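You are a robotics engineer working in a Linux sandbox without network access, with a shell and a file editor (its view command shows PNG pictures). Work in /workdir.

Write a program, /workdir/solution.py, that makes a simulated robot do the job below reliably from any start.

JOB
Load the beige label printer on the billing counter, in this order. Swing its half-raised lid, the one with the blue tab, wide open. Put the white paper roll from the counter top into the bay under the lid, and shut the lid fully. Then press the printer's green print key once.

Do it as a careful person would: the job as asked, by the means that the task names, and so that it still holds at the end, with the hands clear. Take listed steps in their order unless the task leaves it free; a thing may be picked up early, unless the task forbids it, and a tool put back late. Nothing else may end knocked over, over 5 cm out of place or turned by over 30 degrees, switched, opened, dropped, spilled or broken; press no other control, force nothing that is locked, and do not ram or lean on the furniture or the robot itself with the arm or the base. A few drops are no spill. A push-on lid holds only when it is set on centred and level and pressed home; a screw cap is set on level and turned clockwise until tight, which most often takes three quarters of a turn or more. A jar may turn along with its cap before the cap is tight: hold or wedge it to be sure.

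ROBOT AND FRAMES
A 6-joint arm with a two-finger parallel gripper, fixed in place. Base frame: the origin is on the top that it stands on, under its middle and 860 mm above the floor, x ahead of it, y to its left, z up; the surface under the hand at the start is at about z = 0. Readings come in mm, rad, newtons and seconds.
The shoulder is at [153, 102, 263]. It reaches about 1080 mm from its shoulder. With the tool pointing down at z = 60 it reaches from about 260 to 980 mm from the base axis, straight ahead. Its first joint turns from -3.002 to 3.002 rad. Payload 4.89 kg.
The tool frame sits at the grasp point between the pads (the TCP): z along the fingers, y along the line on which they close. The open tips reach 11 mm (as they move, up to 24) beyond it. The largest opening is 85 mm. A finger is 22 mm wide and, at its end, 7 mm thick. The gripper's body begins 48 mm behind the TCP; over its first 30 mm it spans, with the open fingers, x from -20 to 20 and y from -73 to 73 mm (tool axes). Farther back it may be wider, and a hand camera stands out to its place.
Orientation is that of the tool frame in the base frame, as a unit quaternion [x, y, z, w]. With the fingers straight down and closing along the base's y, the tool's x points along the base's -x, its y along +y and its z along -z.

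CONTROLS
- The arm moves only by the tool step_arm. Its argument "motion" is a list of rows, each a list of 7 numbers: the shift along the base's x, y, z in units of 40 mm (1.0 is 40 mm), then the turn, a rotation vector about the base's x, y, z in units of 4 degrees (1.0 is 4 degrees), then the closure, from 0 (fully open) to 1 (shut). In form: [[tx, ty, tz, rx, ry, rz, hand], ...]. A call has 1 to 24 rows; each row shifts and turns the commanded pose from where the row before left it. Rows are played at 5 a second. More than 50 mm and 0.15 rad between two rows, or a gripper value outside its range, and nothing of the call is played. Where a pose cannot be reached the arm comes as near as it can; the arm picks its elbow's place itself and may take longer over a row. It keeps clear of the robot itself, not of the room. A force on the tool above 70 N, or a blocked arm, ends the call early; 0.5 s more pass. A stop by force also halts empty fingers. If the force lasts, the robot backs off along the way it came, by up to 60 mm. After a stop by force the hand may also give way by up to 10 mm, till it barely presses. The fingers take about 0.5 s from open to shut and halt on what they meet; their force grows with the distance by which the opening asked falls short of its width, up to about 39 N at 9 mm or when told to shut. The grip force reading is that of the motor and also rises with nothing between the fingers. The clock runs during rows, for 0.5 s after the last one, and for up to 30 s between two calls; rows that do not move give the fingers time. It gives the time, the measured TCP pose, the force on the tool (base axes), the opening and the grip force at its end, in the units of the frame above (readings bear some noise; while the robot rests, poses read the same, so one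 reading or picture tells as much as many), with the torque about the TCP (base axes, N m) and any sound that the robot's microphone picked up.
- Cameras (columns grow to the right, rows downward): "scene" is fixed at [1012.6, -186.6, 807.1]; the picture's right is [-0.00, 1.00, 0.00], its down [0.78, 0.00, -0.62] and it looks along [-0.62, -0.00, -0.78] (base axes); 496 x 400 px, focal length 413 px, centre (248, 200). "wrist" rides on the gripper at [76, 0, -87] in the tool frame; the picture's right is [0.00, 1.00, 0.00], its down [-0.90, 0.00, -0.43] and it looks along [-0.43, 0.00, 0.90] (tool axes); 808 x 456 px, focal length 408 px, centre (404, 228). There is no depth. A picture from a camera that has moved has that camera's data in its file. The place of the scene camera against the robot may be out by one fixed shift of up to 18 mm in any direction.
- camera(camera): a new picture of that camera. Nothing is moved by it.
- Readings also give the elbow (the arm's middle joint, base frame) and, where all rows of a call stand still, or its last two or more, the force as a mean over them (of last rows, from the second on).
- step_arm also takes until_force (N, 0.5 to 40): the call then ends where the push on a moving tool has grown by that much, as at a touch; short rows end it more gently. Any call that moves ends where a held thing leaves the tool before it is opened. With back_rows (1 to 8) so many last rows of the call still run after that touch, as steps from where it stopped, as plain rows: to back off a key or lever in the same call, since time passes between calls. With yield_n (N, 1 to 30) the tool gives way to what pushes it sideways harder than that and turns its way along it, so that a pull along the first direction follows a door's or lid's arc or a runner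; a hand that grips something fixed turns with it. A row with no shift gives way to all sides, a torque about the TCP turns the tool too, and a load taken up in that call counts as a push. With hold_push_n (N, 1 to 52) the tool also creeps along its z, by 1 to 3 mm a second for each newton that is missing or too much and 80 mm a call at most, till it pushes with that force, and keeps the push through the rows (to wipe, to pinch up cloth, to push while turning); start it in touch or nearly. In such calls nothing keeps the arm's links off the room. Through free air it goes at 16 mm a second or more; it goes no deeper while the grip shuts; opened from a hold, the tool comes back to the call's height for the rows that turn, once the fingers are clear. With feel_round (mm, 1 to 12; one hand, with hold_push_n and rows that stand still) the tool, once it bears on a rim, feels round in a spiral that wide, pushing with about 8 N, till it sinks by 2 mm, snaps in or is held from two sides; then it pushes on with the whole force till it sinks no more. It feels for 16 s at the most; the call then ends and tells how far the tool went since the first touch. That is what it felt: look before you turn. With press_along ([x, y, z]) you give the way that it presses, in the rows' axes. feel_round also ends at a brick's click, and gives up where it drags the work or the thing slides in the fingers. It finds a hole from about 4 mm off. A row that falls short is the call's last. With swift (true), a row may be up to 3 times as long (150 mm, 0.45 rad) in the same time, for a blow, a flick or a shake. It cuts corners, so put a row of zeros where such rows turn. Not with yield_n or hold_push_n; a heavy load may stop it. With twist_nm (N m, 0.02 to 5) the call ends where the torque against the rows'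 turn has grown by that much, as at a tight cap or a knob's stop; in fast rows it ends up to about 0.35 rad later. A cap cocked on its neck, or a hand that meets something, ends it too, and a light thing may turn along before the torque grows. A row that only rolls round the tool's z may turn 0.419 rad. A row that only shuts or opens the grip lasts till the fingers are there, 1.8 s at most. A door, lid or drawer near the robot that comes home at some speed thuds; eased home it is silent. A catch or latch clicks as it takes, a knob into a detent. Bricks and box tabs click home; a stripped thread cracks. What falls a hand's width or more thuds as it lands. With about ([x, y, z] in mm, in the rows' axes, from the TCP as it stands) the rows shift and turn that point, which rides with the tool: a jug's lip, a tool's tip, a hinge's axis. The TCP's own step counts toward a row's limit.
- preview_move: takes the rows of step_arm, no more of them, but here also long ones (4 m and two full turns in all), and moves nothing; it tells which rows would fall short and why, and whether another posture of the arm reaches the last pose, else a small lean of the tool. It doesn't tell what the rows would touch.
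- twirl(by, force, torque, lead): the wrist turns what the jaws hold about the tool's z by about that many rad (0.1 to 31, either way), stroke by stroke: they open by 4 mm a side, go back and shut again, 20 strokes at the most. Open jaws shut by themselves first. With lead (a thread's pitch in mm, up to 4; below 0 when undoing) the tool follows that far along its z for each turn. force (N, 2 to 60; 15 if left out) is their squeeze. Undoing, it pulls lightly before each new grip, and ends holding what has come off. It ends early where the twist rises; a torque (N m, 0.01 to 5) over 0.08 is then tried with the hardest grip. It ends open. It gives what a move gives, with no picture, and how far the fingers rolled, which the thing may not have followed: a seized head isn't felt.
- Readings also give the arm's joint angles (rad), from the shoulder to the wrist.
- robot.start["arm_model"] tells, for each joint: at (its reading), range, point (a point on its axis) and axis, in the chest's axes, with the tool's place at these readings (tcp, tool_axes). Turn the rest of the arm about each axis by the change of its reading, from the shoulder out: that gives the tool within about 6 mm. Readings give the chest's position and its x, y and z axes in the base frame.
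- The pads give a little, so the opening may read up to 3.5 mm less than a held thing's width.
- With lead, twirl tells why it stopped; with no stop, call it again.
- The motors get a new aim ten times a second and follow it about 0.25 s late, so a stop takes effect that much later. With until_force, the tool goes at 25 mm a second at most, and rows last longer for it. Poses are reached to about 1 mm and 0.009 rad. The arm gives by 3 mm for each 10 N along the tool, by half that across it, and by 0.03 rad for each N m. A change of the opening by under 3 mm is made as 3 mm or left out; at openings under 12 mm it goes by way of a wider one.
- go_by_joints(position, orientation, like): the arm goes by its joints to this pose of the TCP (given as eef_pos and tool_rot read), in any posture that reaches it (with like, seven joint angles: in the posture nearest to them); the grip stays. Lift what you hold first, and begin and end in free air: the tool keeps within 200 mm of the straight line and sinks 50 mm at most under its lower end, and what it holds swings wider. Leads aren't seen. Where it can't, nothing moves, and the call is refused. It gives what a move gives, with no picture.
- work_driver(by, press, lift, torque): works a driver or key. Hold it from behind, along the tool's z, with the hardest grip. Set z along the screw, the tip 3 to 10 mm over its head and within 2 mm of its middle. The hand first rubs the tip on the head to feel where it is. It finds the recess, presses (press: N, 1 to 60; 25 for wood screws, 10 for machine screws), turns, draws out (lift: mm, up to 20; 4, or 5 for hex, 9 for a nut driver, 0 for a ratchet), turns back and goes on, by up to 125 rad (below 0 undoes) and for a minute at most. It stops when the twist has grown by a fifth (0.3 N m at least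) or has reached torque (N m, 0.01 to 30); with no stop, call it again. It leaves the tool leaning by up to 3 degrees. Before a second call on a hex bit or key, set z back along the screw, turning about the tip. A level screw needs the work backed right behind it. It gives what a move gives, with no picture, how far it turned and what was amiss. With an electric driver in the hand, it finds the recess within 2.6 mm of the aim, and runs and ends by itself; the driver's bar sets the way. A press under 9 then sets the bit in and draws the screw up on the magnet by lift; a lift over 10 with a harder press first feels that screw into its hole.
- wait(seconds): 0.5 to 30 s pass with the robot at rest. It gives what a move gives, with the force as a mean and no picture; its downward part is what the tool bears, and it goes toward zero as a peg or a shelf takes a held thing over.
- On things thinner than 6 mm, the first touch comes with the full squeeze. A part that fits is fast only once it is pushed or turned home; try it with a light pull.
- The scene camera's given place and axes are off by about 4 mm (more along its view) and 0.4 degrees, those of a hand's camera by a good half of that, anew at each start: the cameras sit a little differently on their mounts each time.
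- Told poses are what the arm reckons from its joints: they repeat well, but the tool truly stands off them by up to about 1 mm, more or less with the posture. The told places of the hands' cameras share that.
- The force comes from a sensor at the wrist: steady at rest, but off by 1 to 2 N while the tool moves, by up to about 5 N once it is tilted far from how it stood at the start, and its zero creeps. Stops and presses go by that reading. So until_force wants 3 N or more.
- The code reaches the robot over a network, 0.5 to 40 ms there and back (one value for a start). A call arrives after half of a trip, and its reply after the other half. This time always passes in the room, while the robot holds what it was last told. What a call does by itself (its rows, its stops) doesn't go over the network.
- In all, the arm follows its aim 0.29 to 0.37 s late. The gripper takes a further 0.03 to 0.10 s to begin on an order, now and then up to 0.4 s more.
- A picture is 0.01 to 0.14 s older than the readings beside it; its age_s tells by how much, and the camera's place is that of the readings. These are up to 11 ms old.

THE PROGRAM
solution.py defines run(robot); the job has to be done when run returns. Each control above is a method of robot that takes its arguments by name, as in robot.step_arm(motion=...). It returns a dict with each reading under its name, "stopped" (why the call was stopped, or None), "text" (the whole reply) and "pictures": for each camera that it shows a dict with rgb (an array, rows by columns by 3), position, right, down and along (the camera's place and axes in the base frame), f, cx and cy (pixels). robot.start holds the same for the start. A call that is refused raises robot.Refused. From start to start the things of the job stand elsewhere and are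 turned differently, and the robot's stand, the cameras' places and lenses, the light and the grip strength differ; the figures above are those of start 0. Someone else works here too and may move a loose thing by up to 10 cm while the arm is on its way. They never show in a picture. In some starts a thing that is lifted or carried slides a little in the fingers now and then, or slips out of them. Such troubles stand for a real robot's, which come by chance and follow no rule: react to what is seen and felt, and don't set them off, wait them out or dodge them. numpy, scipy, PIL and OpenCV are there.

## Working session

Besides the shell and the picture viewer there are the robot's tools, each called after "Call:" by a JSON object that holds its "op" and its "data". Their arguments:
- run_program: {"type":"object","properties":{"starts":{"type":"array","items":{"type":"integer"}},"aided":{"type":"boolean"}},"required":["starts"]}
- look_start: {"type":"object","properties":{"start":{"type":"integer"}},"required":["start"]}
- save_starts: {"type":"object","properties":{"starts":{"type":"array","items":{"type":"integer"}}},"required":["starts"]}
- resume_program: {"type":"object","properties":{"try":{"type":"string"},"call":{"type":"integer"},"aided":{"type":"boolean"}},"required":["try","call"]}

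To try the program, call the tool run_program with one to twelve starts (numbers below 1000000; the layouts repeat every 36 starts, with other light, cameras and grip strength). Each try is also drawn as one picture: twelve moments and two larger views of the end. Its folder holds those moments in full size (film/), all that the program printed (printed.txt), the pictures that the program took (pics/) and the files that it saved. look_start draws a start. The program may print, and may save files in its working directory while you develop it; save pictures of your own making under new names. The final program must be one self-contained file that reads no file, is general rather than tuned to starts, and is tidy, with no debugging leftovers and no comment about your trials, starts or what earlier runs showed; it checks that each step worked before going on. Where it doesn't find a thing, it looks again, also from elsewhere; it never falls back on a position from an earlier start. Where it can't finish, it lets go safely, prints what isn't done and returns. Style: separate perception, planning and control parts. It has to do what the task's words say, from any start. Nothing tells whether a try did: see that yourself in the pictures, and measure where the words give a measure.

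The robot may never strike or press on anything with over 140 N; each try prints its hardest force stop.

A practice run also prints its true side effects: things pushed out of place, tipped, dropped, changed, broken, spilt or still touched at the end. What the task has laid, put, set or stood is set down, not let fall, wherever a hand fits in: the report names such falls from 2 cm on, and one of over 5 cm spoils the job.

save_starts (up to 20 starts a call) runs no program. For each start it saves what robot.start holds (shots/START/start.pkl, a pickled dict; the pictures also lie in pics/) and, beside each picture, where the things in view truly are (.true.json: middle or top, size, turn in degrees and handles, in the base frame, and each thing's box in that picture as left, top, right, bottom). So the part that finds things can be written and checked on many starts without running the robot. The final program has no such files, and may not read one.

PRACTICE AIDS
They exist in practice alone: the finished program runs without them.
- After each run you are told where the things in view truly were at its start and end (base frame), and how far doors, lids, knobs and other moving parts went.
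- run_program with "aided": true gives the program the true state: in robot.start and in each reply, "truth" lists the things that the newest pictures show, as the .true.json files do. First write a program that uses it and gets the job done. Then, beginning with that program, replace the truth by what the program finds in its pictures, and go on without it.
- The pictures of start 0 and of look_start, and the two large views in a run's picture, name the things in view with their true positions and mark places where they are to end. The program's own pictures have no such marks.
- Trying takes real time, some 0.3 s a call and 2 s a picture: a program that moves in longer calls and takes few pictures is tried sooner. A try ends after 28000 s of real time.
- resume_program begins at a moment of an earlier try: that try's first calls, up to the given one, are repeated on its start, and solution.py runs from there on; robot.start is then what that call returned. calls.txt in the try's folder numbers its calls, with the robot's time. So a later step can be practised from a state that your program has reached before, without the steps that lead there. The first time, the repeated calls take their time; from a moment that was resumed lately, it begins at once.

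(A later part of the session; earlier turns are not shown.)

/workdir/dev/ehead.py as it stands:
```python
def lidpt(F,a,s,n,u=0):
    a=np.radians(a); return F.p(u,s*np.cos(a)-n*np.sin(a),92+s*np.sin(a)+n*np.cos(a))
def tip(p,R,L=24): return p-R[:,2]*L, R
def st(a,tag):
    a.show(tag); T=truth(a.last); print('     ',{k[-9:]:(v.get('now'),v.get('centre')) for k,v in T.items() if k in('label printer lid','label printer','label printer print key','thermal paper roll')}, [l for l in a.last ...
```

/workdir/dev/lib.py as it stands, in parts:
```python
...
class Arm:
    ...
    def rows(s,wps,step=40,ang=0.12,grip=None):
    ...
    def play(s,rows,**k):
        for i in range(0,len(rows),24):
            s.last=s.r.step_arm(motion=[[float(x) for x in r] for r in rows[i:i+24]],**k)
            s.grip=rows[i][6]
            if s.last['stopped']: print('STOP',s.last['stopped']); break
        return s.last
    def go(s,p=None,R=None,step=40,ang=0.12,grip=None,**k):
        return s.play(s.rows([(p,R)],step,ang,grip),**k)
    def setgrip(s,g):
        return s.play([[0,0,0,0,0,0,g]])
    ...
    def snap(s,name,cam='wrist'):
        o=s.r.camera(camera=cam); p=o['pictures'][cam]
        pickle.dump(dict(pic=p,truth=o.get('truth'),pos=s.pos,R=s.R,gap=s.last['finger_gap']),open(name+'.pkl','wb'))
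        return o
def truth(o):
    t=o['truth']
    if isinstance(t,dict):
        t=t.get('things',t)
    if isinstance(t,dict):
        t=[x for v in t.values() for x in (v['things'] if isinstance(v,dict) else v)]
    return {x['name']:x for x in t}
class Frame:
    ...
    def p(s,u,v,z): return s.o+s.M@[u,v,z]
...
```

View /workdir/dev/g.png

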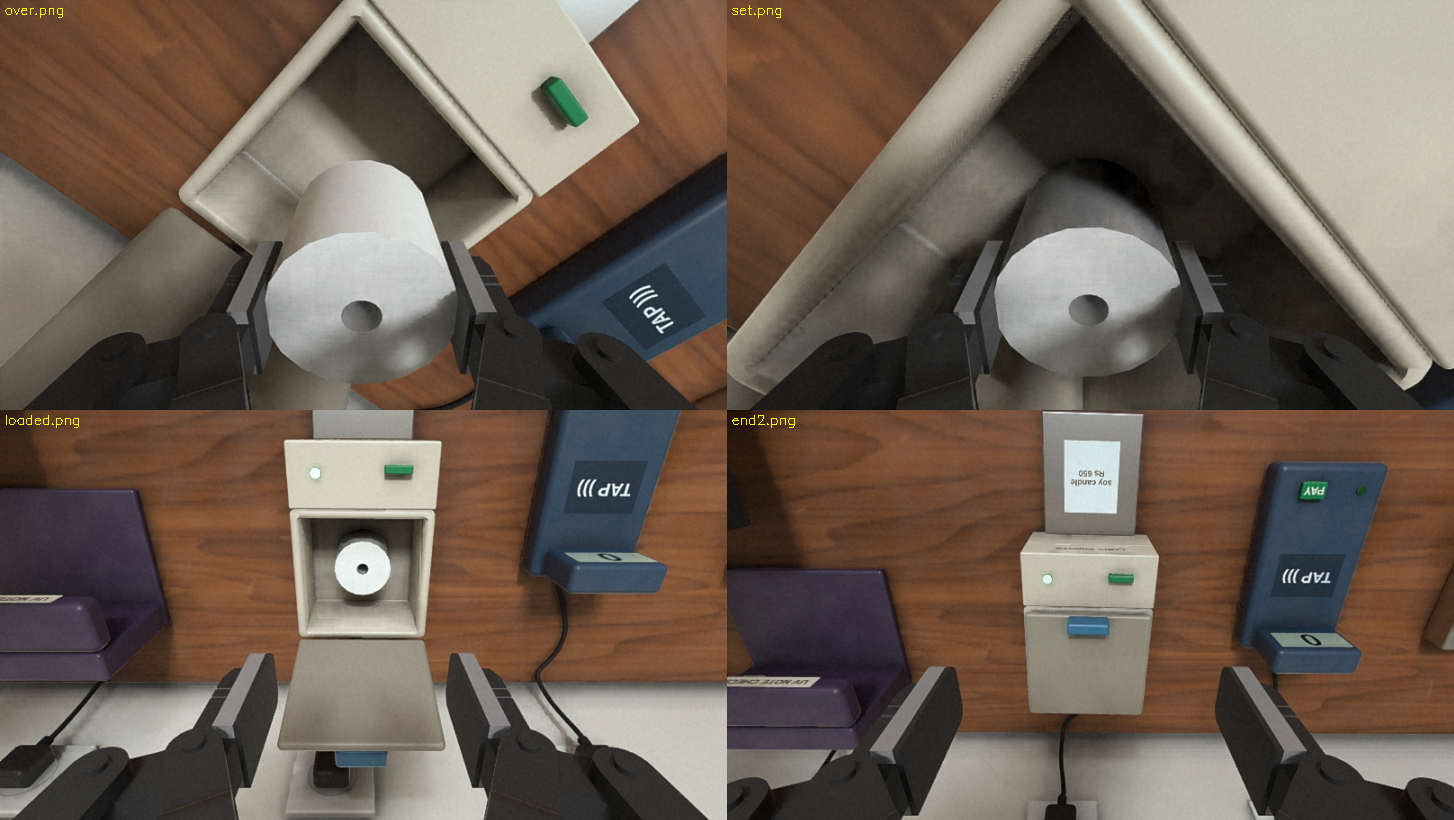

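```bash
cd /workdir; cat > dev/e4.py <<'E'
def frame(o,F=None):
    T=truth(o)
    return Frame(T) if 'label printer lid' in T else F
def run(robot):
    a=Arm(robot); T=truth(robot.start); F=Frame(T); roll=np.array(T['thermal paper roll']['centre'])
    a.go(F.p(0,150,340),F.R(0,0)); F=frame(a.snap('look0')); st(a,'look0')
    a.go(F.p(0,200,260),F.R(0,20),grip=1)
    pitch=lambda g: 50-(g-30)*45/70
    a.go(*tip(lidpt(F,30,160,-27),F.R(0,50))); F=frame(a.snap('pre')); st(a,'pre')
    a.go(*tip(lidpt(F,30,112,-27),F.R(0,50)),until_force=5)
    a.play(a.rows([tip(lidpt(F,g,112,-15),F.R(0,pitch(g))) for g in (30,40,50,60,70,80,90,96)],step=10),until_force=6); st(a,'o96')
    a.go(*tip(lidpt(F,100,112,-15),F.R(0,5)),step=1.5,until_force=3); st(a,'o100')
    a.go(a.pos+F.v*25+Z*10)
    a.go(F.p(0,150,340),F.R(0,0),grip=0); F=frame(a.snap('open')); st(a,'open')
    for k in range(6):
        o=a.snap(f'scene{k}','scene'); roll=np.array(truth(o).get('thermal paper roll',{'centre':roll})['centre'])
        a.go(roll*[1,1,0]+Z*200,F.R(0,0),grip=0); o=a.snap(f'roll{k}'); r=truth(o)['thermal paper roll']; roll=np.array(r['centre']); print(r)
        a.go(roll*[1,1,0]+Z*95); o=a.snap(f'near{k}'); r=truth(o)['thermal paper roll']; roll=np.array(r['centre']); print(r)
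        if r['tilt']>20: print('LYING'); return
        a.go(roll*[1,1,0]+Z*95)
        a.go(roll*[1,1,0]+Z*48,until_force=5)
        a.setgrip(1); st(a,'grip')
        a.go(a.pos+Z*117,step=20); st(a,'lift')
        if a.last['stopped']: a.last=robot.wait(seconds=1); a.setgrip(0); continue
        a.go(F.p(0,66,165),F.R(45,0),step=30); st(a,'over')
        if a.last['stopped']: a.last=robot.wait(seconds=1); a.go(a.pos+Z*100); a.setgrip(0); continue
        a.snap('over')
        a.go(F.p(0,66,50),until_force=4); st(a,'set'); a.snap('set')
        break
    a.setgrip(0.26); st(a,'rel')
    a.go(F.p(0,66,170),step=20)
    a.go(F.p(0,150,340),F.R(0,0),grip=0); F=frame(a.snap('loaded')); st(a,'loaded')
    R=F.R(0,0)
    a.go(*tip(F.p(0,-52,250),R,19),grip=0.3); a.snap('behind')
    a.go(*tip(F.p(0,-52,198),R,19),until_force=5)
    a.play(a.rows([tip(lidpt(F,g,108,4)-F.v*11,R,19) for g in (100,90,80,70,60,50,40,30,20,10,4)],step=12),until_force=8); st(a,'c4')
    a.go(*tip(lidpt(F,-4,108,4)-F.v*11,R,19),step=1,until_force=6); st(a,'c0')
    a.go(a.pos+Z*60)
    a.go(F.p(0,150,340),F.R(0,0),grip=0); F=frame(a.snap('shut')); st(a,'shut')
    R=F.R(90,0)
    a.go(*tip(F.p(30,180,130),R),grip=1); a.snap('prekey')
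    a.go(*tip(F.p(30,180,92),R));
    a.go(*tip(F.p(30,180,78),R),step=2,until_force=4); st(a,'touch')
    a.play([[0,0,1.5/40,0,0,0,1]])
    for i in range(22):
        a.play([list(-F.v*0.7/40)+[0,0,0,1]])
        if 'click' in a.last['text']: break
    st(a,f'k{i}'); print(a.last.get('heard'))
    a.play([list(-F.v*0.7/40)+[0,0,0,1]]); st(a,'more')
    a.go(a.pos+F.v*8); st(a,'back'); a.go(a.pos+Z*60)
    a.go(F.p(0,220,320),F.R(0,0),grip=0); a.snap('end'); st(a,'end')
E
cat dev/lib.py dev/ehead.py dev/e4.py > solution.py
```

```text
(no output)
```

Call:
{"op": "run_program", "data": {"starts": [1,2,4,7,10,15,21,24], "aided": true}}

```text
start 1: the program ran to its end; ended at 105 s after 73 calls; force stops 0; side effects: none; picture: runs/006_start1/film.png
truly, at the start (base frame, mm): label printer lid middle [420.0, -356.0, 126.0], turned to 30.0 degrees (shut 0.0, open 100.0); thermal paper roll middle [740.0, 49.0, 29.0], turned 14.0 degrees; label printer roll bay top [420.0, -350.0, 8.0], turned 180.0 degrees; note checker plug middle [80.0, -538.0, 150.0], turned -180.0 degrees; label printer plug middle [390.0, -538.0, 150.0], turned -180.0 degrees; note checker middle [80.0, -360.0, 65.0], turned -180.0 degrees; note checker cord middle [82.0, -502.0, 37.0]; label printer cord middle [392.0, -494.0, 35.0]
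truly, at the end (base frame, mm): label printer lid middle [420.0, -346.0, 92.0], turned to -0.0 degrees (shut 0.0, open 100.0); label printer print key middle [450.0, -251.0, 85.0], slid to -0.0 (shut 0.0, open 3.0); label printer middle [420.0, -262.0, 43.0], turned -180.0 degrees; card reader pay key middle [640.0, -185.0, 38.0], slid to -0.0 (shut 0.0, open 3.0); label printer plug middle [390.0, -538.0, 150.0], turned -180.0 degrees; card reader middle [660.0, -265.0, 48.0], turned 180.0 degrees; label printer cord middle [392.0, -494.0, 35.0]; banknote middle [180.0, -80.0, 0.0], its own corners [[250.0, -48.0, 0.0], [110.0, -48.0, 0.0], [110.0, -112.0, 0.0], [250.0, -112.0, 0.0]], 100% lying open; voucher card middle [650.0, -20.0, 1.0], turned -172.0 degrees; card reader plug middle [660.0, -538.0, 150.0], turned -180.0 degrees
truly, parts that move: label printer lid turns from 0 (shut) to 100 (open) degrees: 30 at the start, -0 to 100 on the way, -0 at the end; card reader pay key slides from 0 (shut) to 3 (open) mm: -0 at the start, -0 to -0 on the way, -0 at the end; label printer print key slides from 0 (shut) to 3 (open) mm: -0 at the start, -0 to 2.7 on the way, -0 at the end; pens drawer slides from 0 (shut) to 336 (open) mm: 0 at the start, 0 to 0 on the way, 0 at the end; bags drawer slides from 0 (shut) to 336 (open) mm: 0 at the start, 0 to 0 on the way, 0 at the end
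 [420.0, -348.0, 37.0]), 'l printer': (None, [420.0, -263.0, 43.0])} ["stopped in row 12: the force on the tool changed by as much as was asked; the commanded pose now lies on the row's line, as far along as the tool got"]
shut 80.7 [420.1, -263.9, 339.6] [0.708, 0.707, -0.002, 0.001] F [0.4, -1.3, -0.3] T [0.19, 0.06, 0.01] gap 85.1 0.0 None None
      {'inter lid': (-0.0, [420.0, -346.0, 92.0]), 'aper roll': (None, [420.0, -348.0, 37.0]), 'l printer': (None, [420.0, -263.0, 43.0])} []
STOP stopped in row 6: the force on the tool changed by as much as was asked; the commanded pose now lies on the row's line, as far along as the tool got
touch 86.7 [449.7, -234.4, 109.0] [0.0, 1.0, -0.001, -0.001] F [0.6, -0.5, 0.3] T [0.07, 0.09, 0.01] gap 0.0 25.3 stopped in row 6: the force on the tool changed by as much as was asked; the commanded pose now lies on the row's line, as far along as the tool got None
      {'inter lid': (-0.0, [420.0, -346.0, 92.0]), 'aper roll': (None, [420.0, -348.0, 37.0]), 'print key': (-0.0, [450.0, -252.0, 85.0]), 'l printer': (None, [420.0, -263.0, 43.0])} ["stopped in row 6: the force on the tool changed by as much as was asked; the commanded pose now lies on the row's line, as far along as the tool got"]
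k13 98.6 [450.1, -243.8, 111.3] [0.0, 1.0, 0.0, -0.001] F [0.8, 1.4, 3.8] T [0.09, 0.06, 0.0] gap 0.0 29.2 None None
      {'inter lid': (-0.0, [420.0, -346.0, 92.0]), 'aper roll': (None, [420.0, -348.0, 37.0]), 'print key': (2.2, [450.0, -254.0, 85.0]), 'l printer': (None, [420.0, -262.0, 43.0])} ['heard: click']
click
more 99.4 [450.0, -244.2, 111.3] [0.0, 1.0, 0.0, -0.001] F [0.7, 1.5, 3.6] T [0.1, 0.04, -0.01] gap 0.0 29.2 None None
      {'inter lid': (-0.0, [420.0, -346.0, 92.0]), 'aper roll': (None, [420.0, -348.0, 37.0]), 'print key': (2.7, [450.0, -254.0, 85.0]), 'l printer': (None, [420.0, -262.0, 43.0])} []
back 100.2 [450.2, -236.9, 110.7] [0.0, 1.0, -0.001, -0.001] F [0.3, -0.8, -0.2] T [0.14, 0.02, 0.0] gap 0.0 28.7 None None
      {'inter lid': (-0.0, [420.0, -346.0, 92.0]), 'aper roll': (None, [420.0, -348.0, 37.0]), 'print key': (-0.0, [450.0, -251.0, 85.0]), 'l printer': (None, [420.0, -262.0, 43.0])} []
end 104.6 [420.8, -195.1, 319.9] [0.706, 0.708, -0.002, 0.001] F [0.7, -1.0, -0.6] T [0.15, 0.09, -0.01] gap 85.1 0.1 None None
      {'inter lid': (-0.0, [420.0, -346.0, 92.0]), 'aper roll': (None, [420.0, -348.0, 37.0]), 'print key': (-0.0, [450.0, -251.0, 85.0]), 'l printer': (None, [420.0, -262.0, 43.0])} []

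start 2: the program ran to its end; ended at 91 s after 55 calls; force stops 0; side effects: none; picture: runs/006_start2/film.png
truly, at the start (base frame, mm): label printer lid middle [420.0, -356.0, 126.0], turned to 30.0 degrees (shut 0.0, open 100.0); thermal paper roll middle [708.0, 87.0, 29.0], turned -11.0 degrees; label printer roll bay top [420.0, -350.0, 8.0], turned 180.0 degrees; label printer print key middle [450.0, -252.0, 85.0], slid to -0.0 (shut 0.0, open 3.0); card reader pay key middle [640.0, -185.0, 38.0], slid to -0.0 (shut 0.0, open 3.0); label printer middle [420.0, -263.0, 43.0], turned 180.0 degrees; voucher card middle [650.0, -20.0, 1.0], turned -172.0 degrees; card reader middle [660.0, -265.0, 48.0], turned 180.0 degrees
truly, at the end (base frame, mm): label printer lid middle [420.0, -346.0, 92.0], turned to -0.0 degrees (shut 0.0, open 100.0); label printer print key middle [450.0, -252.0, 85.0], slid to -0.0 (shut 0.0, open 3.0); label printer middle [420.0, -263.0, 43.0], turned 180.0 degrees; card reader pay key middle [640.0, -185.0, 38.0], slid to -0.0 (shut 0.0, open 3.0); label printer plug middle [390.0, -538.0, 150.0], turned -180.0 degrees; card reader middle [660.0, -265.0, 48.0], turned 180.0 degrees; banknote middle [180.0, -80.0, 0.0], its own corners [[250.0, -48.0, 0.0], [110.0, -48.0, 0.0], [110.0, -112.0, 0.0], [250.0, -112.0, 0.0]], 100% lying open; label printer cord middle [392.0, -494.0, 35.0]; voucher card middle [650.0, -20.0, 1.0], turned -172.0 degrees
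truly, parts that move: label printer lid turns from 0 (shut) to 100 (open) degrees: 30 at the start, -0 to 99.9 on the way, -0 at the end; label printer print key slides from 0 (shut) to 3 (open) mm: -0 at the start, -0 to 3 on the way, -0 at the end; card reader pay key slides from 0 (shut) to 3 (open) mm: -0 at the start, -0 to -0 on the way, -0 at the end; pens drawer slides from 0 (shut) to 336 (open) mm: 0 at the start, 0 to 0 on the way, 0 at the end; bags drawer slides from 0 (shut) to 336 (open) mm: 0 at the start, 0 to 0 on the way, 0 at the end
0.0, -263.0, 43.0])} ["stopped in row 14: the force on the tool changed by as much as was asked; the commanded pose now lies on the row's line, as far along as the tool got"]
shut 69.4 [420.1, -263.4, 339.5] [0.707, 0.707, -0.001, 0.001] F [-0.7, 0.1, -0.5] T [0.0, -0.11, -0.03] gap 85.2 0.0 None None
      {'inter lid': (-0.0, [420.0, -346.0, 92.0]), 'aper roll': (None, [420.0, -348.0, 37.0]), 'print key': (-0.0, [450.0, -252.0, 85.0]), 'l printer': (None, [420.0, -263.0, 43.0])} []
STOP stopped in row 6: the force on the tool changed by as much as was asked; the commanded pose now lies on the row's line, as far along as the tool got
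touch 75.7 [449.5, -234.3, 109.2] [0.001, 1.0, -0.004, -0.001] F [-0.4, -0.7, 1.2] T [0.04, -0.09, 0.0] gap 0.0 22.9 stopped in row 6: the force on the tool changed by as much as was asked; the commanded pose now lies on the row's line, as far along as the tool got None
      {'inter lid': (-0.0, [420.0, -346.0, 92.0]), 'aper roll': (None, [420.0, -348.0, 37.0]), 'print key': (-0.0, [450.0, -252.0, 85.0]), 'l printer': (None, [420.0, -263.0, 43.0])} ["stopped in row 6: the force on the tool changed by as much as was asked; the commanded pose now lies on the row's line, as far along as the tool got"]
k8 84.9 [450.1, -240.0, 110.4] [0.001, 1.0, 0.001, 0.0] F [-2.0, 2.3, 1.2] T [0.02, -0.06, 0.0] gap 0.0 22.3 None None
      {'inter lid': (-0.0, [420.0, -346.0, 92.0]), 'aper roll': (None, [420.0, -348.0, 37.0]), 'print key': (2.6, [450.0, -254.0, 85.0]), 'l printer': (None, [420.0, -263.0, 43.0])} ['heard: click']
click
more 85.8 [450.1, -240.5, 110.4] [0.0, 1.0, 0.001, 0.001] F [0.4, 3.1, 0.9] T [0.0, -0.04, 0.0] gap 0.0 22.6 None None
      {'inter lid': (-0.0, [420.0, -346.0, 92.0]), 'aper roll': (None, [420.0, -348.0, 37.0]), 'print key': (3.0, [450.0, -255.0, 85.0]), 'l printer': (None, [420.0, -263.0, 43.0])} []
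back 86.8 [450.1, -233.5, 110.4] [0.001, 1.0, 0.0, 0.001] F [0.2, -1.0, -0.3] T [0.16, 0.03, -0.01] gap 0.0 22.8 None None
      {'inter lid': (-0.0, [420.0, -346.0, 92.0]), 'aper roll': (None, [420.0, -348.0, 37.0]), 'print key': (-0.0, [450.0, -252.0, 85.0]), 'l printer': (None, [420.0, -263.0, 43.0])} []
end 91.4 [419.3, -194.1, 320.7] [0.705, 0.709, -0.001, 0.001] F [0.3, -0.5, -1.3] T [0.07, 0.05, -0.02] gap 84.8 0.1 None None
      {'inter lid': (-0.0, [420.0, -346.0, 92.0]), 'aper roll': (None, [420.0, -348.0, 37.0]), 'print key': (-0.0, [450.0, -252.0, 85.0]), 'l printer': (None, [420.0, -263.0, 43.0])} []

start 4: the program ran to its end; ended at 112 s after 80 calls; force stops 0; side effects: none; picture: runs/006_start4/film.png
truly, at the start (base frame, mm): label printer lid middle [420.0, -306.0, 126.0], turned to 30.0 degrees (shut 0.0, open 100.0); thermal paper roll middle [405.0, 61.0, 29.0], turned 165.0 degrees; label printer roll bay top [420.0, -300.0, 8.0], turned 180.0 degrees; label printer print key middle [450.0, -202.0, 85.0], slid to -0.0 (shut 0.0, open 3.0); label printer plug middle [390.0, -488.0, 150.0], turned 180.0 degrees; card reader plug middle [660.0, -488.0, 150.0], turned 180.0 degrees; label printer cord middle [392.0, -444.0, 35.0]; label printer middle [420.0, -213.0, 43.0], turned 180.0 degrees; card reader cord middle [664.0, -428.0, 30.0]
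truly, at the end (base frame, mm): label printer lid middle [420.0, -296.0, 92.0], turned to -0.0 degrees (shut 0.0, open 100.0); label printer print key middle [450.0, -201.0, 85.0], slid to -0.0 (shut 0.0, open 3.0); label printer middle [420.0, -212.0, 43.0], turned 180.0 degrees; card reader pay key middle [640.0, -135.0, 38.0], slid to -0.0 (shut 0.0, open 3.0); label printer plug middle [390.0, -488.0, 150.0], turned 180.0 degrees; card reader middle [660.0, -215.0, 48.0], turned 180.0 degrees; banknote middle [180.0, -30.0, 0.0], its own corners [[250.0, 2.0, 0.0], [110.0, 2.0, 0.0], [110.0, -62.0, 0.0], [250.0, -62.0, 0.0]], 100% lying open; label printer cord middle [392.0, -444.0, 35.0]; card reader plug middle [660.0, -488.0, 150.0], turned 180.0 degrees
truly, parts that move: label printer lid turns from 0 (shut) to 100 (open) degrees: 30 at the start, -0 to 100 on the way, -0 at the end; label printer print key slides from 0 (shut) to 3 (open) mm: -0 at the start, -0 to 2.2 on the way, -0 at the end; card reader pay key slides from 0 (shut) to 3 (open) mm: -0 at the start, -0 to -0 on the way, -0 at the end; lost drawer slides from 0 (shut) to 336 (open) mm: 0 at the start, 0 to 0 on the way, 0 at the end
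3.0])} ["stopped in row 12: the force on the tool changed by as much as was asked; the commanded pose now lies on the row's line, as far along as the tool got"]
shut 89.0 [419.4, -213.7, 339.8] [0.706, 0.708, 0.003, 0.004] F [-0.1, 0.0, -1.0] T [0.03, -0.05, 0.01] gap 85.0 0.1 None None
      {'inter lid': (-0.0, [420.0, -297.0, 92.0]), 'aper roll': (None, [419.0, -297.0, 37.0]), 'print key': (-0.0, [450.0, -202.0, 85.0]), 'l printer': (None, [420.0, -213.0, 43.0])} []
STOP stopped in row 6: the force on the tool changed by as much as was asked; the commanded pose now lies on the row's line, as far along as the tool got
touch 95.0 [450.2, -184.2, 109.0] [-0.002, 1.0, -0.002, 0.0] F [0.2, 0.0, 0.5] T [0.0, 0.0, 0.02] gap 0.0 26.6 stopped in row 6: the force on the tool changed by as much as was asked; the commanded pose now lies on the row's line, as far along as the tool got None
      {'inter lid': (-0.0, [420.0, -297.0, 92.0]), 'aper roll': (None, [419.0, -297.0, 37.0]), 'print key': (-0.0, [450.0, -202.0, 85.0]), 'l printer': (None, [420.0, -213.0, 43.0])} ["stopped in row 6: the force on the tool changed by as much as was asked; the commanded pose now lies on the row's line, as far along as the tool got"]
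k11 105.6 [450.0, -192.1, 111.0] [-0.002, 1.0, -0.002, -0.001] F [-1.4, 1.9, 2.0] T [-0.02, -0.06, 0.03] gap 0.0 26.4 None None
      {'inter lid': (-0.0, [420.0, -296.0, 92.0]), 'aper roll': (None, [419.0, -297.0, 37.0]), 'print key': (1.8, [450.0, -203.0, 85.0]), 'l printer': (None, [420.0, -212.0, 43.0])} ['heard: click']
click
more 106.4 [450.0, -192.6, 111.0] [-0.002, 1.0, -0.002, -0.001] F [-1.2, 2.0, 2.3] T [-0.01, 0.02, 0.01] gap 0.0 25.8 None None
      {'inter lid': (-0.0, [420.0, -296.0, 92.0]), 'aper roll': (None, [419.0, -297.0, 37.0]), 'print key': (2.2, [450.0, -204.0, 85.0]), 'l printer': (None, [420.0, -212.0, 43.0])} []
back 107.2 [449.5, -185.1, 109.9] [-0.002, 1.0, -0.002, -0.001] F [-0.6, -0.8, 0.2] T [0.11, -0.1, 0.01] gap 0.0 26.8 None None
      {'inter lid': (-0.0, [420.0, -296.0, 92.0]), 'aper roll': (None, [419.0, -297.0, 37.0]), 'print key': (-0.0, [450.0, -201.0, 85.0]), 'l printer': (None, [420.0, -212.0, 43.0])} []
end 111.7 [420.5, -144.4, 320.2] [0.708, 0.706, 0.003, 0.0] F [-0.1, -0.4, -0.8] T [0.07, -0.01, 0.0] gap 85.0 0.0 None None
      {'inter lid': (-0.0, [420.0, -296.0, 92.0]), 'aper roll': (None, [419.0, -297.0, 37.0]), 'print key': (-0.0, [450.0, -201.0, 85.0]), 'l printer': (None, [420.0, -212.0, 43.0])} []

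start 7: the program ran to its end; ended at 87 s after 59 calls; force stops 0; side effects: none; picture: runs/006_start7/film.png
truly, at the start (base frame, mm): label printer lid middle [469.0, -305.0, 126.0], turned to 30.0 degrees (shut 0.0, open 100.0); thermal paper roll middle [596.0, -99.0, 29.0], turned -131.0 degrees; label printer roll bay top [469.0, -300.0, 8.0], turned -180.0 degrees; label printer print key middle [499.0, -201.0, 85.0], slid to -0.0 (shut 0.0, open 3.0); label printer middle [469.0, -212.0, 43.0], turned -180.0 degrees; card reader pay key middle [689.0, -135.0, 38.0], slid to -0.0 (shut 0.0, open 3.0); card reader middle [709.0, -215.0, 48.0], turned -180.0 degrees; voucher card middle [699.0, 30.0, 1.0], turned -172.0 degrees; label printer plug middle [439.0, -487.0, 150.0], turned -180.0 degrees
truly, at the end (base frame, mm): label printer lid middle [469.0, -296.0, 92.0], turned to -0.0 degrees (shut 0.0, open 100.0); label printer print key middle [499.0, -201.0, 85.0], slid to -0.0 (shut 0.0, open 3.0); label printer middle [469.0, -212.0, 43.0], turned -180.0 degrees; card reader pay key middle [689.0, -135.0, 38.0], slid to -0.0 (shut 0.0, open 3.0); label printer plug middle [439.0, -487.0, 150.0], turned -180.0 degrees; card reader middle [709.0, -215.0, 48.0], turned -180.0 degrees; banknote middle [229.0, -30.0, 0.0], its own corners [[299.0, 2.0, 0.0], [159.0, 2.0, 0.0], [159.0, -62.0, 0.0], [299.0, -62.0, 0.0]], 100% lying open; label printer cord middle [441.0, -444.0, 35.0]; voucher card middle [699.0, 30.0, 1.0], turned -172.0 degrees; card reader plug middle [709.0, -487.0, 150.0], turned -180.0 degrees
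truly, parts that move: label printer lid turns from 0 (shut) to 100 (open) degrees: 30 at the start, -0 to 100 on the way, -0 at the end; label printer print key slides from 0 (shut) to 3 (open) mm: -0 at the start, -0 to 2.8 on the way, -0 at the end; card reader pay key slides from 0 (shut) to 3 (open) mm: -0 at the start, -0 to -0 on the way, -0 at the end
2.0, 43.0])} ['heard: thud', "stopped in row 13: the force on the tool changed by as much as was asked; the commanded pose now lies on the row's line, as far along as the tool got"]
shut 63.0 [468.8, -213.6, 339.5] [0.708, 0.707, 0.001, 0.0] F [-0.6, -0.1, 0.3] T [0.03, -0.08, -0.02] gap 84.8 0.1 None None
      {'inter lid': (-0.0, [469.0, -296.0, 92.0]), 'aper roll': (None, [469.0, -298.0, 37.0]), 'print key': (-0.0, [499.0, -201.0, 85.0]), 'l printer': (None, [469.0, -212.0, 43.0])} []
STOP stopped in row 6: the force on the tool changed by as much as was asked; the commanded pose now lies on the row's line, as far along as the tool got
touch 69.0 [499.5, -184.0, 108.9] [0.0, 1.0, 0.002, 0.002] F [-0.2, 0.5, 1.6] T [-0.06, -0.07, 0.01] gap 0.0 17.0 stopped in row 6: the force on the tool changed by as much as was asked; the commanded pose now lies on the row's line, as far along as the tool got None
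      {'inter lid': (-0.0, [469.0, -296.0, 92.0]), 'aper roll': (None, [469.0, -298.0, 37.0]), 'print key': (-0.0, [499.0, -201.0, 85.0]), 'l printer': (None, [469.0, -212.0, 43.0])} ["stopped in row 6: the force on the tool changed by as much as was asked; the commanded pose now lies on the row's line, as far along as the tool got"]
k12 80.5 [499.1, -192.9, 111.0] [0.0, 1.0, 0.002, 0.002] F [-0.9, 1.9, 3.1] T [0.0, -0.04, 0.0] gap 0.0 17.3 None None
      {'inter lid': (-0.0, [469.0, -296.0, 92.0]), 'aper roll': (None, [469.0, -298.0, 37.0]), 'print key': (2.2, [499.0, -203.0, 85.0]), 'l printer': (None, [469.0, -212.0, 43.0])} ['heard: click']
click
more 81.3 [499.3, -193.3, 111.1] [0.0, 1.0, 0.002, 0.002] F [-0.6, 2.5, 3.4] T [-0.04, 0.01, 0.0] gap 0.0 17.0 None None
      {'inter lid': (-0.0, [469.0, -296.0, 92.0]), 'aper roll': (None, [469.0, -298.0, 37.0]), 'print key': (2.8, [499.0, -204.0, 85.0]), 'l printer': (None, [469.0, -212.0, 43.0])} []
back 82.1 [499.2, -185.7, 110.0] [0.0, 1.0, 0.002, 0.002] F [0.2, -0.4, 0.1] T [0.05, 0.02, 0.0] gap 0.0 17.3 None None
      {'inter lid': (-0.0, [469.0, -296.0, 92.0]), 'aper roll': (None, [469.0, -298.0, 37.0]), 'print key': (-0.0, [499.0, -201.0, 85.0]), 'l printer': (None, [469.0, -212.0, 43.0])} []
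end 86.6 [469.0, -143.8, 320.4] [0.708, 0.706, 0.001, -0.002] F [-0.5, 0.8, -0.1] T [-0.1, -0.07, 0.0] gap 85.2 0.2 None None
      {'inter lid': (-0.0, [469.0, -296.0, 92.0]), 'aper roll': (None, [469.0, -298.0, 37.0]), 'print key': (-0.0, [499.0, -201.0, 85.0]), 'l printer': (None, [469.0, -212.0, 43.0])} []

start 10: the program ran to its end; ended at 88 s after 60 calls; force stops 0; side effects: none; picture: runs/006_start10/film.png
truly, at the start (base frame, mm): label printer lid middle [420.0, -306.0, 126.0], turned to 30.0 degrees (shut 0.0, open 100.0); thermal paper roll middle [375.0, 2.0, 29.0], turned -41.0 degrees; label printer roll bay top [420.0, -300.0, 8.0], turned 180.0 degrees; label printer print key middle [450.0, -202.0, 85.0], slid to -0.0 (shut 0.0, open 3.0); card reader pay key middle [640.0, -135.0, 38.0], slid to -0.0 (shut 0.0, open 3.0); label printer middle [420.0, -213.0, 43.0], turned 180.0 degrees; voucher card middle [650.0, 30.0, 1.0], turned -172.0 degrees
truly, at the end (base frame, mm): label printer lid middle [420.0, -296.0, 92.0], turned to -0.0 degrees (shut 0.0, open 100.0); label printer print key middle [450.0, -202.0, 85.0], slid to -0.0 (shut 0.0, open 3.0); label printer middle [420.0, -213.0, 43.0], turned 180.0 degrees; card reader pay key middle [640.0, -135.0, 38.0], slid to -0.0 (shut 0.0, open 3.0); label printer plug middle [390.0, -488.0, 150.0], turned 180.0 degrees; card reader middle [660.0, -215.0, 48.0], turned 180.0 degrees; label printer cord middle [392.0, -444.0, 35.0]; banknote middle [180.0, -30.0, 0.0], its own corners [[250.0, 2.0, 0.0], [110.0, 2.0, 0.0], [110.0, -62.0, 0.0], [250.0, -62.0, 0.0]], 100% lying open
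truly, parts that move: label printer lid turns from 0 (shut) to 100 (open) degrees: 30 at the start, -0 to 100 on the way, -0 at the end; label printer print key slides from 0 (shut) to 3 (open) mm: -0 at the start, -0 to 2.6 on the way, -0 at the end; card reader pay key slides from 0 (shut) to 3 (open) mm: -0 at the start, -0 to -0 on the way, -0 at the end
 (None, [420.0, -213.0, 43.0])} ["stopped in row 11: the force on the tool changed by as much as was asked; the commanded pose now lies on the row's line, as far along as the tool got"]
shut 63.7 [419.6, -214.3, 340.3] [0.709, 0.705, -0.004, 0.002] F [0.0, 0.1, 0.4] T [-0.01, 0.0, 0.0] gap 84.8 0.0 None None
      {'inter lid': (-0.0, [420.0, -297.0, 92.0]), 'aper roll': (None, [422.0, -298.0, 37.0]), 'print key': (-0.0, [450.0, -202.0, 85.0]), 'l printer': (None, [420.0, -213.0, 43.0])} []
STOP stopped in row 6: the force on the tool changed by as much as was asked; the commanded pose now lies on the row's line, as far along as the tool got
touch 69.6 [450.3, -184.4, 109.5] [-0.001, 1.0, 0.001, 0.001] F [0.4, -0.2, 1.0] T [0.02, 0.08, 0.02] gap 0.0 16.6 stopped in row 6: the force on the tool changed by as much as was asked; the commanded pose now lies on the row's line, as far along as the tool got None
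      {'inter lid': (-0.0, [420.0, -297.0, 92.0]), 'aper roll': (None, [422.0, -298.0, 37.0]), 'print key': (-0.0, [450.0, -202.0, 85.0]), 'l printer': (None, [420.0, -213.0, 43.0])} ["stopped in row 6: the force on the tool changed by as much as was asked; the commanded pose now lies on the row's line, as far along as the tool got"]
k13 81.5 [450.5, -193.2, 111.5] [0.0, 1.0, 0.001, 0.001] F [0.2, 2.2, 4.4] T [-0.04, 0.15, 0.0] gap 0.0 17.5 None None
      {'inter lid': (-0.0, [420.0, -296.0, 92.0]), 'aper roll': (None, [422.0, -298.0, 37.0]), 'print key': (1.9, [450.0, -203.0, 85.0]), 'l printer': (None, [420.0, -213.0, 43.0])} ['heard: click']
click
more 82.3 [450.0, -193.5, 111.3] [0.0, 1.0, 0.001, 0.001] F [0.4, 2.3, 4.5] T [0.0, 0.17, 0.0] gap 0.0 17.6 None None
      {'inter lid': (-0.0, [420.0, -296.0, 92.0]), 'aper roll': (None, [422.0, -298.0, 37.0]), 'print key': (2.6, [450.0, -204.0, 85.0]), 'l printer': (None, [420.0, -213.0, 43.0])} []
back 83.2 [450.4, -186.5, 111.2] [-0.001, 1.0, -0.001, 0.001] F [0.5, -0.4, 0.3] T [0.08, 0.1, 0.01] gap 0.0 16.8 None None
      {'inter lid': (-0.0, [420.0, -296.0, 92.0]), 'aper roll': (None, [422.0, -298.0, 37.0]), 'print key': (-0.0, [450.0, -202.0, 85.0]), 'l printer': (None, [420.0, -213.0, 43.0])} []
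end 87.6 [420.7, -144.2, 321.4] [0.708, 0.707, 0.0, -0.001] F [1.0, 0.0, 0.1] T [0.02, 0.13, 0.02] gap 85.1 0.0 None None
      {'inter lid': (-0.0, [420.0, -296.0, 92.0]), 'aper roll': (None, [422.0, -298.0, 37.0]), 'print key': (-0.0, [450.0, -202.0, 85.0]), 'l printer': (None, [420.0, -213.0, 43.0])} []

start 15: the program ran to its end; ended at 122 s after 70 calls; force stops 0; side effects: none; picture: runs/006_start15/film.png
truly, at the start (base frame, mm): label printer lid middle [46.0, -548.0, 126.0], turned to 30.0 degrees (shut 0.0, open 100.0); thermal paper roll middle [195.0, -233.0, 29.0], turned -138.0 degrees; label printer print key middle [140.0, -496.0, 85.0], slid to -0.0 (shut 0.0, open 3.0); label printer plug middle [-104.0, -656.0, 150.0], turned 135.0 degrees; label printer middle [111.0, -483.0, 43.0], turned 135.0 degrees; card reader plug middle [87.0, -847.0, 150.0], turned 135.0 degrees; label printer cord middle [-72.0, -626.0, 35.0]; card reader pay key middle [322.0, -583.0, 38.0], slid to -0.0 (shut 0.0, open 3.0); card reader middle [279.0, -654.0, 48.0], turned 135.0 degrees
truly, at the end (base frame, mm): label printer lid middle [-4.0, -598.0, 158.0], turned to 100.0 degrees (shut 0.0, open 100.0); thermal paper roll middle [195.0, -233.0, 29.0], turned -138.0 degrees; label printer roll bay top [50.0, -544.0, 8.0], turned 135.0 degrees; label printer print key middle [140.0, -496.0, 85.0], slid to -0.0 (shut 0.0, open 3.0); label printer middle [111.0, -483.0, 43.0], turned 135.0 degrees; card reader pay key middle [322.0, -583.0, 38.0], slid to -0.0 (shut 0.0, open 3.0); label printer plug middle [-104.0, -656.0, 150.0], turned 135.0 degrees; card reader middle [279.0, -654.0, 48.0], turned 135.0 degrees; banknote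 middle [71.0, -184.0, 0.0], its own corners [[143.0, -211.0, 0.0], [44.0, -112.0, 0.0], [-1.0, -157.0, 0.0], [98.0, -256.0, 0.0]], 100% lying open; label printer cord middle [-72.0, -626.0, 35.0]
truly, parts that move: label printer lid turns from 0 (shut) to 100 (open) degrees: 30 at the start, 30 to 100 on the way, 100 at the end; label printer print key slides from 0 (shut) to 3 (open) mm: -0 at the start, -0 to 2.8 on the way, -0 at the end; card reader pay key slides from 0 (shut) to 3 (open) mm: -0 at the start, -0 to -0 on the way, -0 at the end
8.0, 158.0]), 'aper roll': (None, [195.0, -233.0, 29.0]), 'print key': (-0.0, [140.0, -496.0, 85.0]), 'l printer': (None, [111.0, -483.0, 43.0])} []
shut 97.0 [110.3, -484.1, 340.4] [0.924, 0.382, 0.001, 0.0] F [0.4, 0.7, -0.3] T [-0.1, 0.06, 0.0] gap 85.1 0.1 None None
      {'inter lid': (100.0, [-4.0, -598.0, 158.0]), 'aper roll': (None, [195.0, -233.0, 29.0]), 'print key': (-0.0, [140.0, -496.0, 85.0]), 'l printer': (None, [111.0, -483.0, 43.0])} []
STOP stopped in row 6: the force on the tool changed by as much as was asked; the commanded pose now lies on the row's line, as far along as the tool got
touch 103.1 [152.3, -483.8, 109.3] [0.383, 0.924, -0.002, -0.001] F [-0.8, 0.0, 1.5] T [-0.01, -0.11, 0.01] gap 0.0 22.6 stopped in row 6: the force on the tool changed by as much as was asked; the commanded pose now lies on the row's line, as far along as the tool got None
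      {'inter lid': (100.0, [-4.0, -598.0, 158.0]), 'aper roll': (None, [195.0, -233.0, 29.0]), 'print key': (-0.0, [140.0, -496.0, 85.0]), 'l printer': (None, [111.0, -483.0, 43.0])} ["stopped in row 6: the force on the tool changed by as much as was asked; the commanded pose now lies on the row's line, as far along as the tool got"]
k14 116.0 [145.2, -490.7, 111.3] [0.383, 0.924, -0.002, -0.001] F [1.1, 2.5, 3.0] T [-0.11, -0.01, 0.0] gap 0.0 23.1 None None
      {'inter lid': (100.0, [-4.0, -598.0, 158.0]), 'aper roll': (None, [195.0, -233.0, 29.0]), 'print key': (2.2, [139.0, -498.0, 85.0]), 'l printer': (None, [111.0, -483.0, 43.0])} ['heard: click']
click
more 116.8 [144.5, -491.1, 111.4] [0.383, 0.924, -0.002, -0.001] F [1.9, 2.4, 3.8] T [-0.08, 0.09, -0.02] gap 0.0 23.2 None None
      {'inter lid': (100.0, [-4.0, -598.0, 158.0]), 'aper roll': (None, [195.0, -233.0, 29.0]), 'print key': (2.8, [139.0, -498.0, 85.0]), 'l printer': (None, [111.0, -483.0, 43.0])} []
back 117.6 [149.6, -486.8, 110.9] [0.384, 0.923, -0.002, -0.001] F [-0.9, -1.3, 1.9] T [0.03, -0.02, -0.01] gap 0.0 22.6 None None
      {'inter lid': (100.0, [-4.0, -598.0, 158.0]), 'aper roll': (None, [195.0, -233.0, 29.0]), 'print key': (-0.0, [140.0, -496.0, 85.0]), 'l printer': (None, [111.0, -483.0, 43.0])} []
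end 122.0 [159.8, -434.4, 319.1] [0.925, 0.38, 0.0, 0.001] F [-0.3, -0.9, 0.2] T [0.13, -0.04, 0.0] gap 85.1 0.0 None None
      {'inter lid': (100.0, [-4.0, -598.0, 158.0]), 'aper roll': (None, [195.0, -233.0, 29.0]), 'print key': (-0.0, [140.0, -496.0, 85.0]), 'l printer': (None, [111.0, -483.0, 43.0])} []

start 21: the program ran to its end; ended at 86 s after 58 calls; force stops 0; side effects: none; picture: runs/006_start21/film.png
truly, at the start (base frame, mm): label printer lid middle [548.0, 46.0, 126.0], turned to 30.0 degrees (shut 0.0, open 100.0); thermal paper roll middle [233.0, 216.0, 29.0], turned 95.0 degrees; label printer roll bay top [544.0, 50.0, 8.0], turned -135.0 degrees; label printer print key middle [496.0, 141.0, 85.0], slid to -0.0 (shut 0.0, open 3.0); label printer plug middle [656.0, -104.0, 150.0], turned -135.0 degrees; note checker plug middle [437.0, -323.0, 150.0], turned -135.0 degrees; label printer cord middle [626.0, -72.0, 35.0]; label printer middle [483.0, 112.0, 43.0], turned -135.0 degrees
truly, at the end (base frame, mm): label printer lid middle [542.0, 52.0, 92.0], turned to -0.0 degrees (shut 0.0, open 100.0); label printer print key middle [496.0, 140.0, 85.0], slid to -0.0 (shut 0.0, open 3.0); label printer middle [483.0, 111.0, 43.0], turned -135.0 degrees; card reader pay key middle [583.0, 322.0, 38.0], slid to -0.0 (shut 0.0, open 3.0); label printer plug middle [656.0, -104.0, 150.0], turned -135.0 degrees; card reader middle [654.0, 280.0, 48.0], turned -135.0 degrees; banknote middle [184.0, 71.0, 0.0], its own corners [[211.0, 143.0, 0.0], [112.0, 44.0, 0.0], [157.0, -1.0, 0.0], [256.0, 98.0, 0.0]], 100% lying open; label printer cord middle [627.0, -72.0, 35.0]
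truly, parts that move: label printer lid turns from 0 (shut) to 100 (open) degrees: 30 at the start, -0 to 100 on the way, -0 at the end; label printer print key slides from 0 (shut) to 3 (open) mm: -0 at the start, -0 to 2.6 on the way, -0 at the end; card reader pay key slides from 0 (shut) to 3 (open) mm: -0 at the start, -0 to -0 on the way, -0 at the end
.0, 85.0]), 'l printer': (None, [483.0, 111.0, 43.0])} ["stopped in row 12: the force on the tool changed by as much as was asked; the commanded pose now lies on the row's line, as far along as the tool got"]
shut 62.1 [484.0, 110.1, 340.4] [0.382, 0.924, 0.0, 0.002] F [-0.3, -0.3, 0.0] T [0.03, -0.04, 0.0] gap 85.2 0.0 None None
      {'inter lid': (-0.0, [542.0, 52.0, 92.0]), 'aper roll': (None, [544.0, 50.0, 37.0]), 'print key': (-0.0, [496.0, 140.0, 85.0]), 'l printer': (None, [483.0, 111.0, 43.0])} []
STOP stopped in row 7: the force on the tool changed by as much as was asked; the commanded pose now lies on the row's line, as far along as the tool got
touch 68.5 [483.8, 152.6, 108.8] [-0.384, 0.923, -0.001, 0.002] F [0.6, 0.1, 0.7] T [-0.02, 0.05, 0.01] gap 0.0 30.0 stopped in row 7: the force on the tool changed by as much as was asked; the commanded pose now lies on the row's line, as far along as the tool got None
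      {'inter lid': (-0.0, [542.0, 52.0, 92.0]), 'aper roll': (None, [544.0, 50.0, 37.0]), 'print key': (-0.0, [496.0, 140.0, 85.0]), 'l printer': (None, [483.0, 111.0, 43.0])} ["stopped in row 7: the force on the tool changed by as much as was asked; the commanded pose now lies on the row's line, as far along as the tool got"]
k11 79.8 [489.8, 147.3, 110.8] [-0.384, 0.923, -0.001, 0.002] F [-1.9, 1.1, 2.5] T [-0.01, -0.03, 0.0] gap 0.0 29.6 None None
      {'inter lid': (-0.0, [542.0, 52.0, 92.0]), 'aper roll': (None, [544.0, 50.0, 37.0]), 'print key': (2.3, [498.0, 139.0, 85.0]), 'l printer': (None, [483.0, 111.0, 43.0])} ['heard: click']
click
more 80.6 [490.3, 146.8, 110.8] [-0.384, 0.923, 0.0, 0.002] F [-2.0, 1.4, 2.7] T [-0.02, -0.04, 0.0] gap 0.0 29.8 None None
      {'inter lid': (-0.0, [542.0, 52.0, 92.0]), 'aper roll': (None, [544.0, 50.0, 37.0]), 'print key': (2.6, [498.0, 139.0, 85.0]), 'l printer': (None, [483.0, 111.0, 43.0])} []
back 81.5 [485.0, 151.4, 109.6] [-0.384, 0.923, -0.001, 0.002] F [0.4, -0.1, 0.5] T [0.0, 0.05, 0.01] gap 0.0 29.7 None None
      {'inter lid': (-0.0, [542.0, 52.0, 92.0]), 'aper roll': (None, [544.0, 50.0, 37.0]), 'print key': (-0.0, [496.0, 140.0, 85.0]), 'l printer': (None, [483.0, 111.0, 43.0])} []
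end 86.0 [434.3, 160.3, 320.6] [0.385, 0.923, 0.0, 0.001] F [0.3, 0.1, 0.1] T [-0.02, 0.04, 0.0] gap 85.2 0.1 None None
      {'inter lid': (-0.0, [542.0, 52.0, 92.0]), 'aper roll': (None, [544.0, 50.0, 37.0]), 'print key': (-0.0, [496.0, 140.0, 85.0]), 'l printer': (None, [483.0, 111.0, 43.0])} []

start 24: the program ran to its end; ended at 103 s after 70 calls; force stops 0; side effects: none; picture: runs/006_start24/film.png
truly, at the start (base frame, mm): label printer lid middle [470.0, -356.0, 126.0], turned to 30.0 degrees (shut 0.0, open 100.0); thermal paper roll middle [346.0, 49.0, 29.0], turned 135.0 degrees; label printer roll bay top [470.0, -350.0, 8.0], turned 180.0 degrees; label printer print key middle [500.0, -252.0, 85.0], slid to -0.0 (shut 0.0, open 3.0); label printer plug middle [440.0, -538.0, 150.0], turned 180.0 degrees; note checker plug middle [130.0, -538.0, 150.0], turned 180.0 degrees; note checker middle [130.0, -360.0, 65.0], turned 180.0 degrees; label printer middle [470.0, -263.0, 43.0], turned 180.0 degrees; label printer cord middle [442.0, -494.0, 35.0]; note checker cord middle [132.0, -502.0, 37.0]
truly, at the end (base frame, mm): label printer lid middle [470.0, -346.0, 92.0], turned to -0.0 degrees (shut 0.0, open 100.0); label printer print key middle [500.0, -251.0, 85.0], slid to -0.0 (shut 0.0, open 3.0); label printer middle [470.0, -262.0, 43.0], turned 180.0 degrees; card reader pay key middle [690.0, -185.0, 38.0], slid to -0.0 (shut 0.0, open 3.0); label printer plug middle [440.0, -538.0, 150.0], turned 180.0 degrees; card reader middle [710.0, -265.0, 48.0], turned 180.0 degrees; banknote middle [230.0, -80.0, 0.0], its own corners [[300.0, -48.0, 0.0], [160.0, -48.0, 0.0], [160.0, -112.0, 0.0], [300.0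, -112.0, 0.0]], 100% lying open; label printer cord middle [442.0, -494.0, 35.0]
truly, parts that move: label printer lid turns from 0 (shut) to 100 (open) degrees: 30 at the start, -0 to 100 on the way, -0 at the end; label printer print key slides from 0 (shut) to 3 (open) mm: -0 at the start, -0 to 2.3 on the way, -0 at the end; card reader pay key slides from 0 (shut) to 3 (open) mm: -0 at the start, -0 to -0 on the way, -0 at the end; lost drawer slides from 0 (shut) to 336 (open) mm: 0 at the start, 0 to 0 on the way, 0 at the end; pens drawer slides from 0 (shut) to 336 (open) mm: 0 at the start, 0 to 0 on the way, 0 at the end
, -263.0, 43.0])} ["stopped in row 12: the force on the tool changed by as much as was asked; the commanded pose now lies on the row's line, as far along as the tool got"]
shut 77.7 [469.7, -264.0, 339.5] [0.708, 0.706, 0.0, 0.001] F [-0.2, 0.5, 0.1] T [-0.06, -0.02, 0.01] gap 85.1 0.0 None None
      {'inter lid': (-0.0, [470.0, -346.0, 92.0]), 'aper roll': (None, [457.0, -322.0, 37.0]), 'print key': (-0.0, [500.0, -252.0, 85.0]), 'l printer': (None, [470.0, -263.0, 43.0])} []
STOP stopped in row 6: the force on the tool changed by as much as was asked; the commanded pose now lies on the row's line, as far along as the tool got
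touch 83.8 [500.2, -234.0, 108.6] [-0.001, 1.0, 0.0, -0.001] F [-0.8, 0.0, 1.1] T [0.01, -0.13, 0.03] gap 0.0 19.1 stopped in row 6: the force on the tool changed by as much as was asked; the commanded pose now lies on the row's line, as far along as the tool got None
      {'inter lid': (-0.0, [470.0, -346.0, 92.0]), 'aper roll': (None, [457.0, -322.0, 37.0]), 'print key': (-0.0, [500.0, -252.0, 85.0]), 'l printer': (None, [470.0, -263.0, 43.0])} ["stopped in row 6: the force on the tool changed by as much as was asked; the commanded pose now lies on the row's line, as far along as the tool got"]
k12 96.3 [499.9, -242.6, 110.7] [-0.001, 1.0, 0.0, -0.001] F [-1.4, 1.7, 3.4] T [0.03, -0.03, -0.01] gap 0.0 21.0 None None
      {'inter lid': (-0.0, [470.0, -346.0, 92.0]), 'aper roll': (None, [457.0, -322.0, 37.0]), 'print key': (1.9, [500.0, -253.0, 85.0]), 'l printer': (None, [470.0, -262.0, 43.0])} ['heard: click']
click
more 97.2 [499.9, -243.0, 110.7] [-0.001, 1.0, 0.0, -0.001] F [-1.4, 1.7, 3.5] T [0.06, -0.04, -0.02] gap 0.0 21.2 None None
      {'inter lid': (-0.0, [470.0, -346.0, 92.0]), 'aper roll': (None, [457.0, -322.0, 37.0]), 'print key': (2.3, [500.0, -254.0, 85.0]), 'l printer': (None, [470.0, -262.0, 43.0])} []
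back 98.1 [499.8, -235.8, 109.5] [-0.001, 1.0, 0.0, 0.0] F [0.2, 0.3, 0.4] T [-0.03, 0.01, 0.02] gap 0.0 20.8 None None
      {'inter lid': (-0.0, [470.0, -346.0, 92.0]), 'aper roll': (None, [457.0, -322.0, 37.0]), 'print key': (-0.0, [500.0, -251.0, 85.0]), 'l printer': (None, [470.0, -262.0, 43.0])} []
end 102.7 [470.3, -193.5, 319.5] [0.709, 0.705, 0.001, 0.002] F [-0.4, 0.5, -0.3] T [-0.06, -0.06, 0.0] gap 85.1 0.1 None None
      {'inter lid': (-0.0, [470.0, -346.0, 92.0]), 'aper roll': (None, [457.0, -322.0, 37.0]), 'print key': (-0.0, [500.0, -251.0, 85.0]), 'l printer': (None, [470.0, -262.0, 43.0])} []
```

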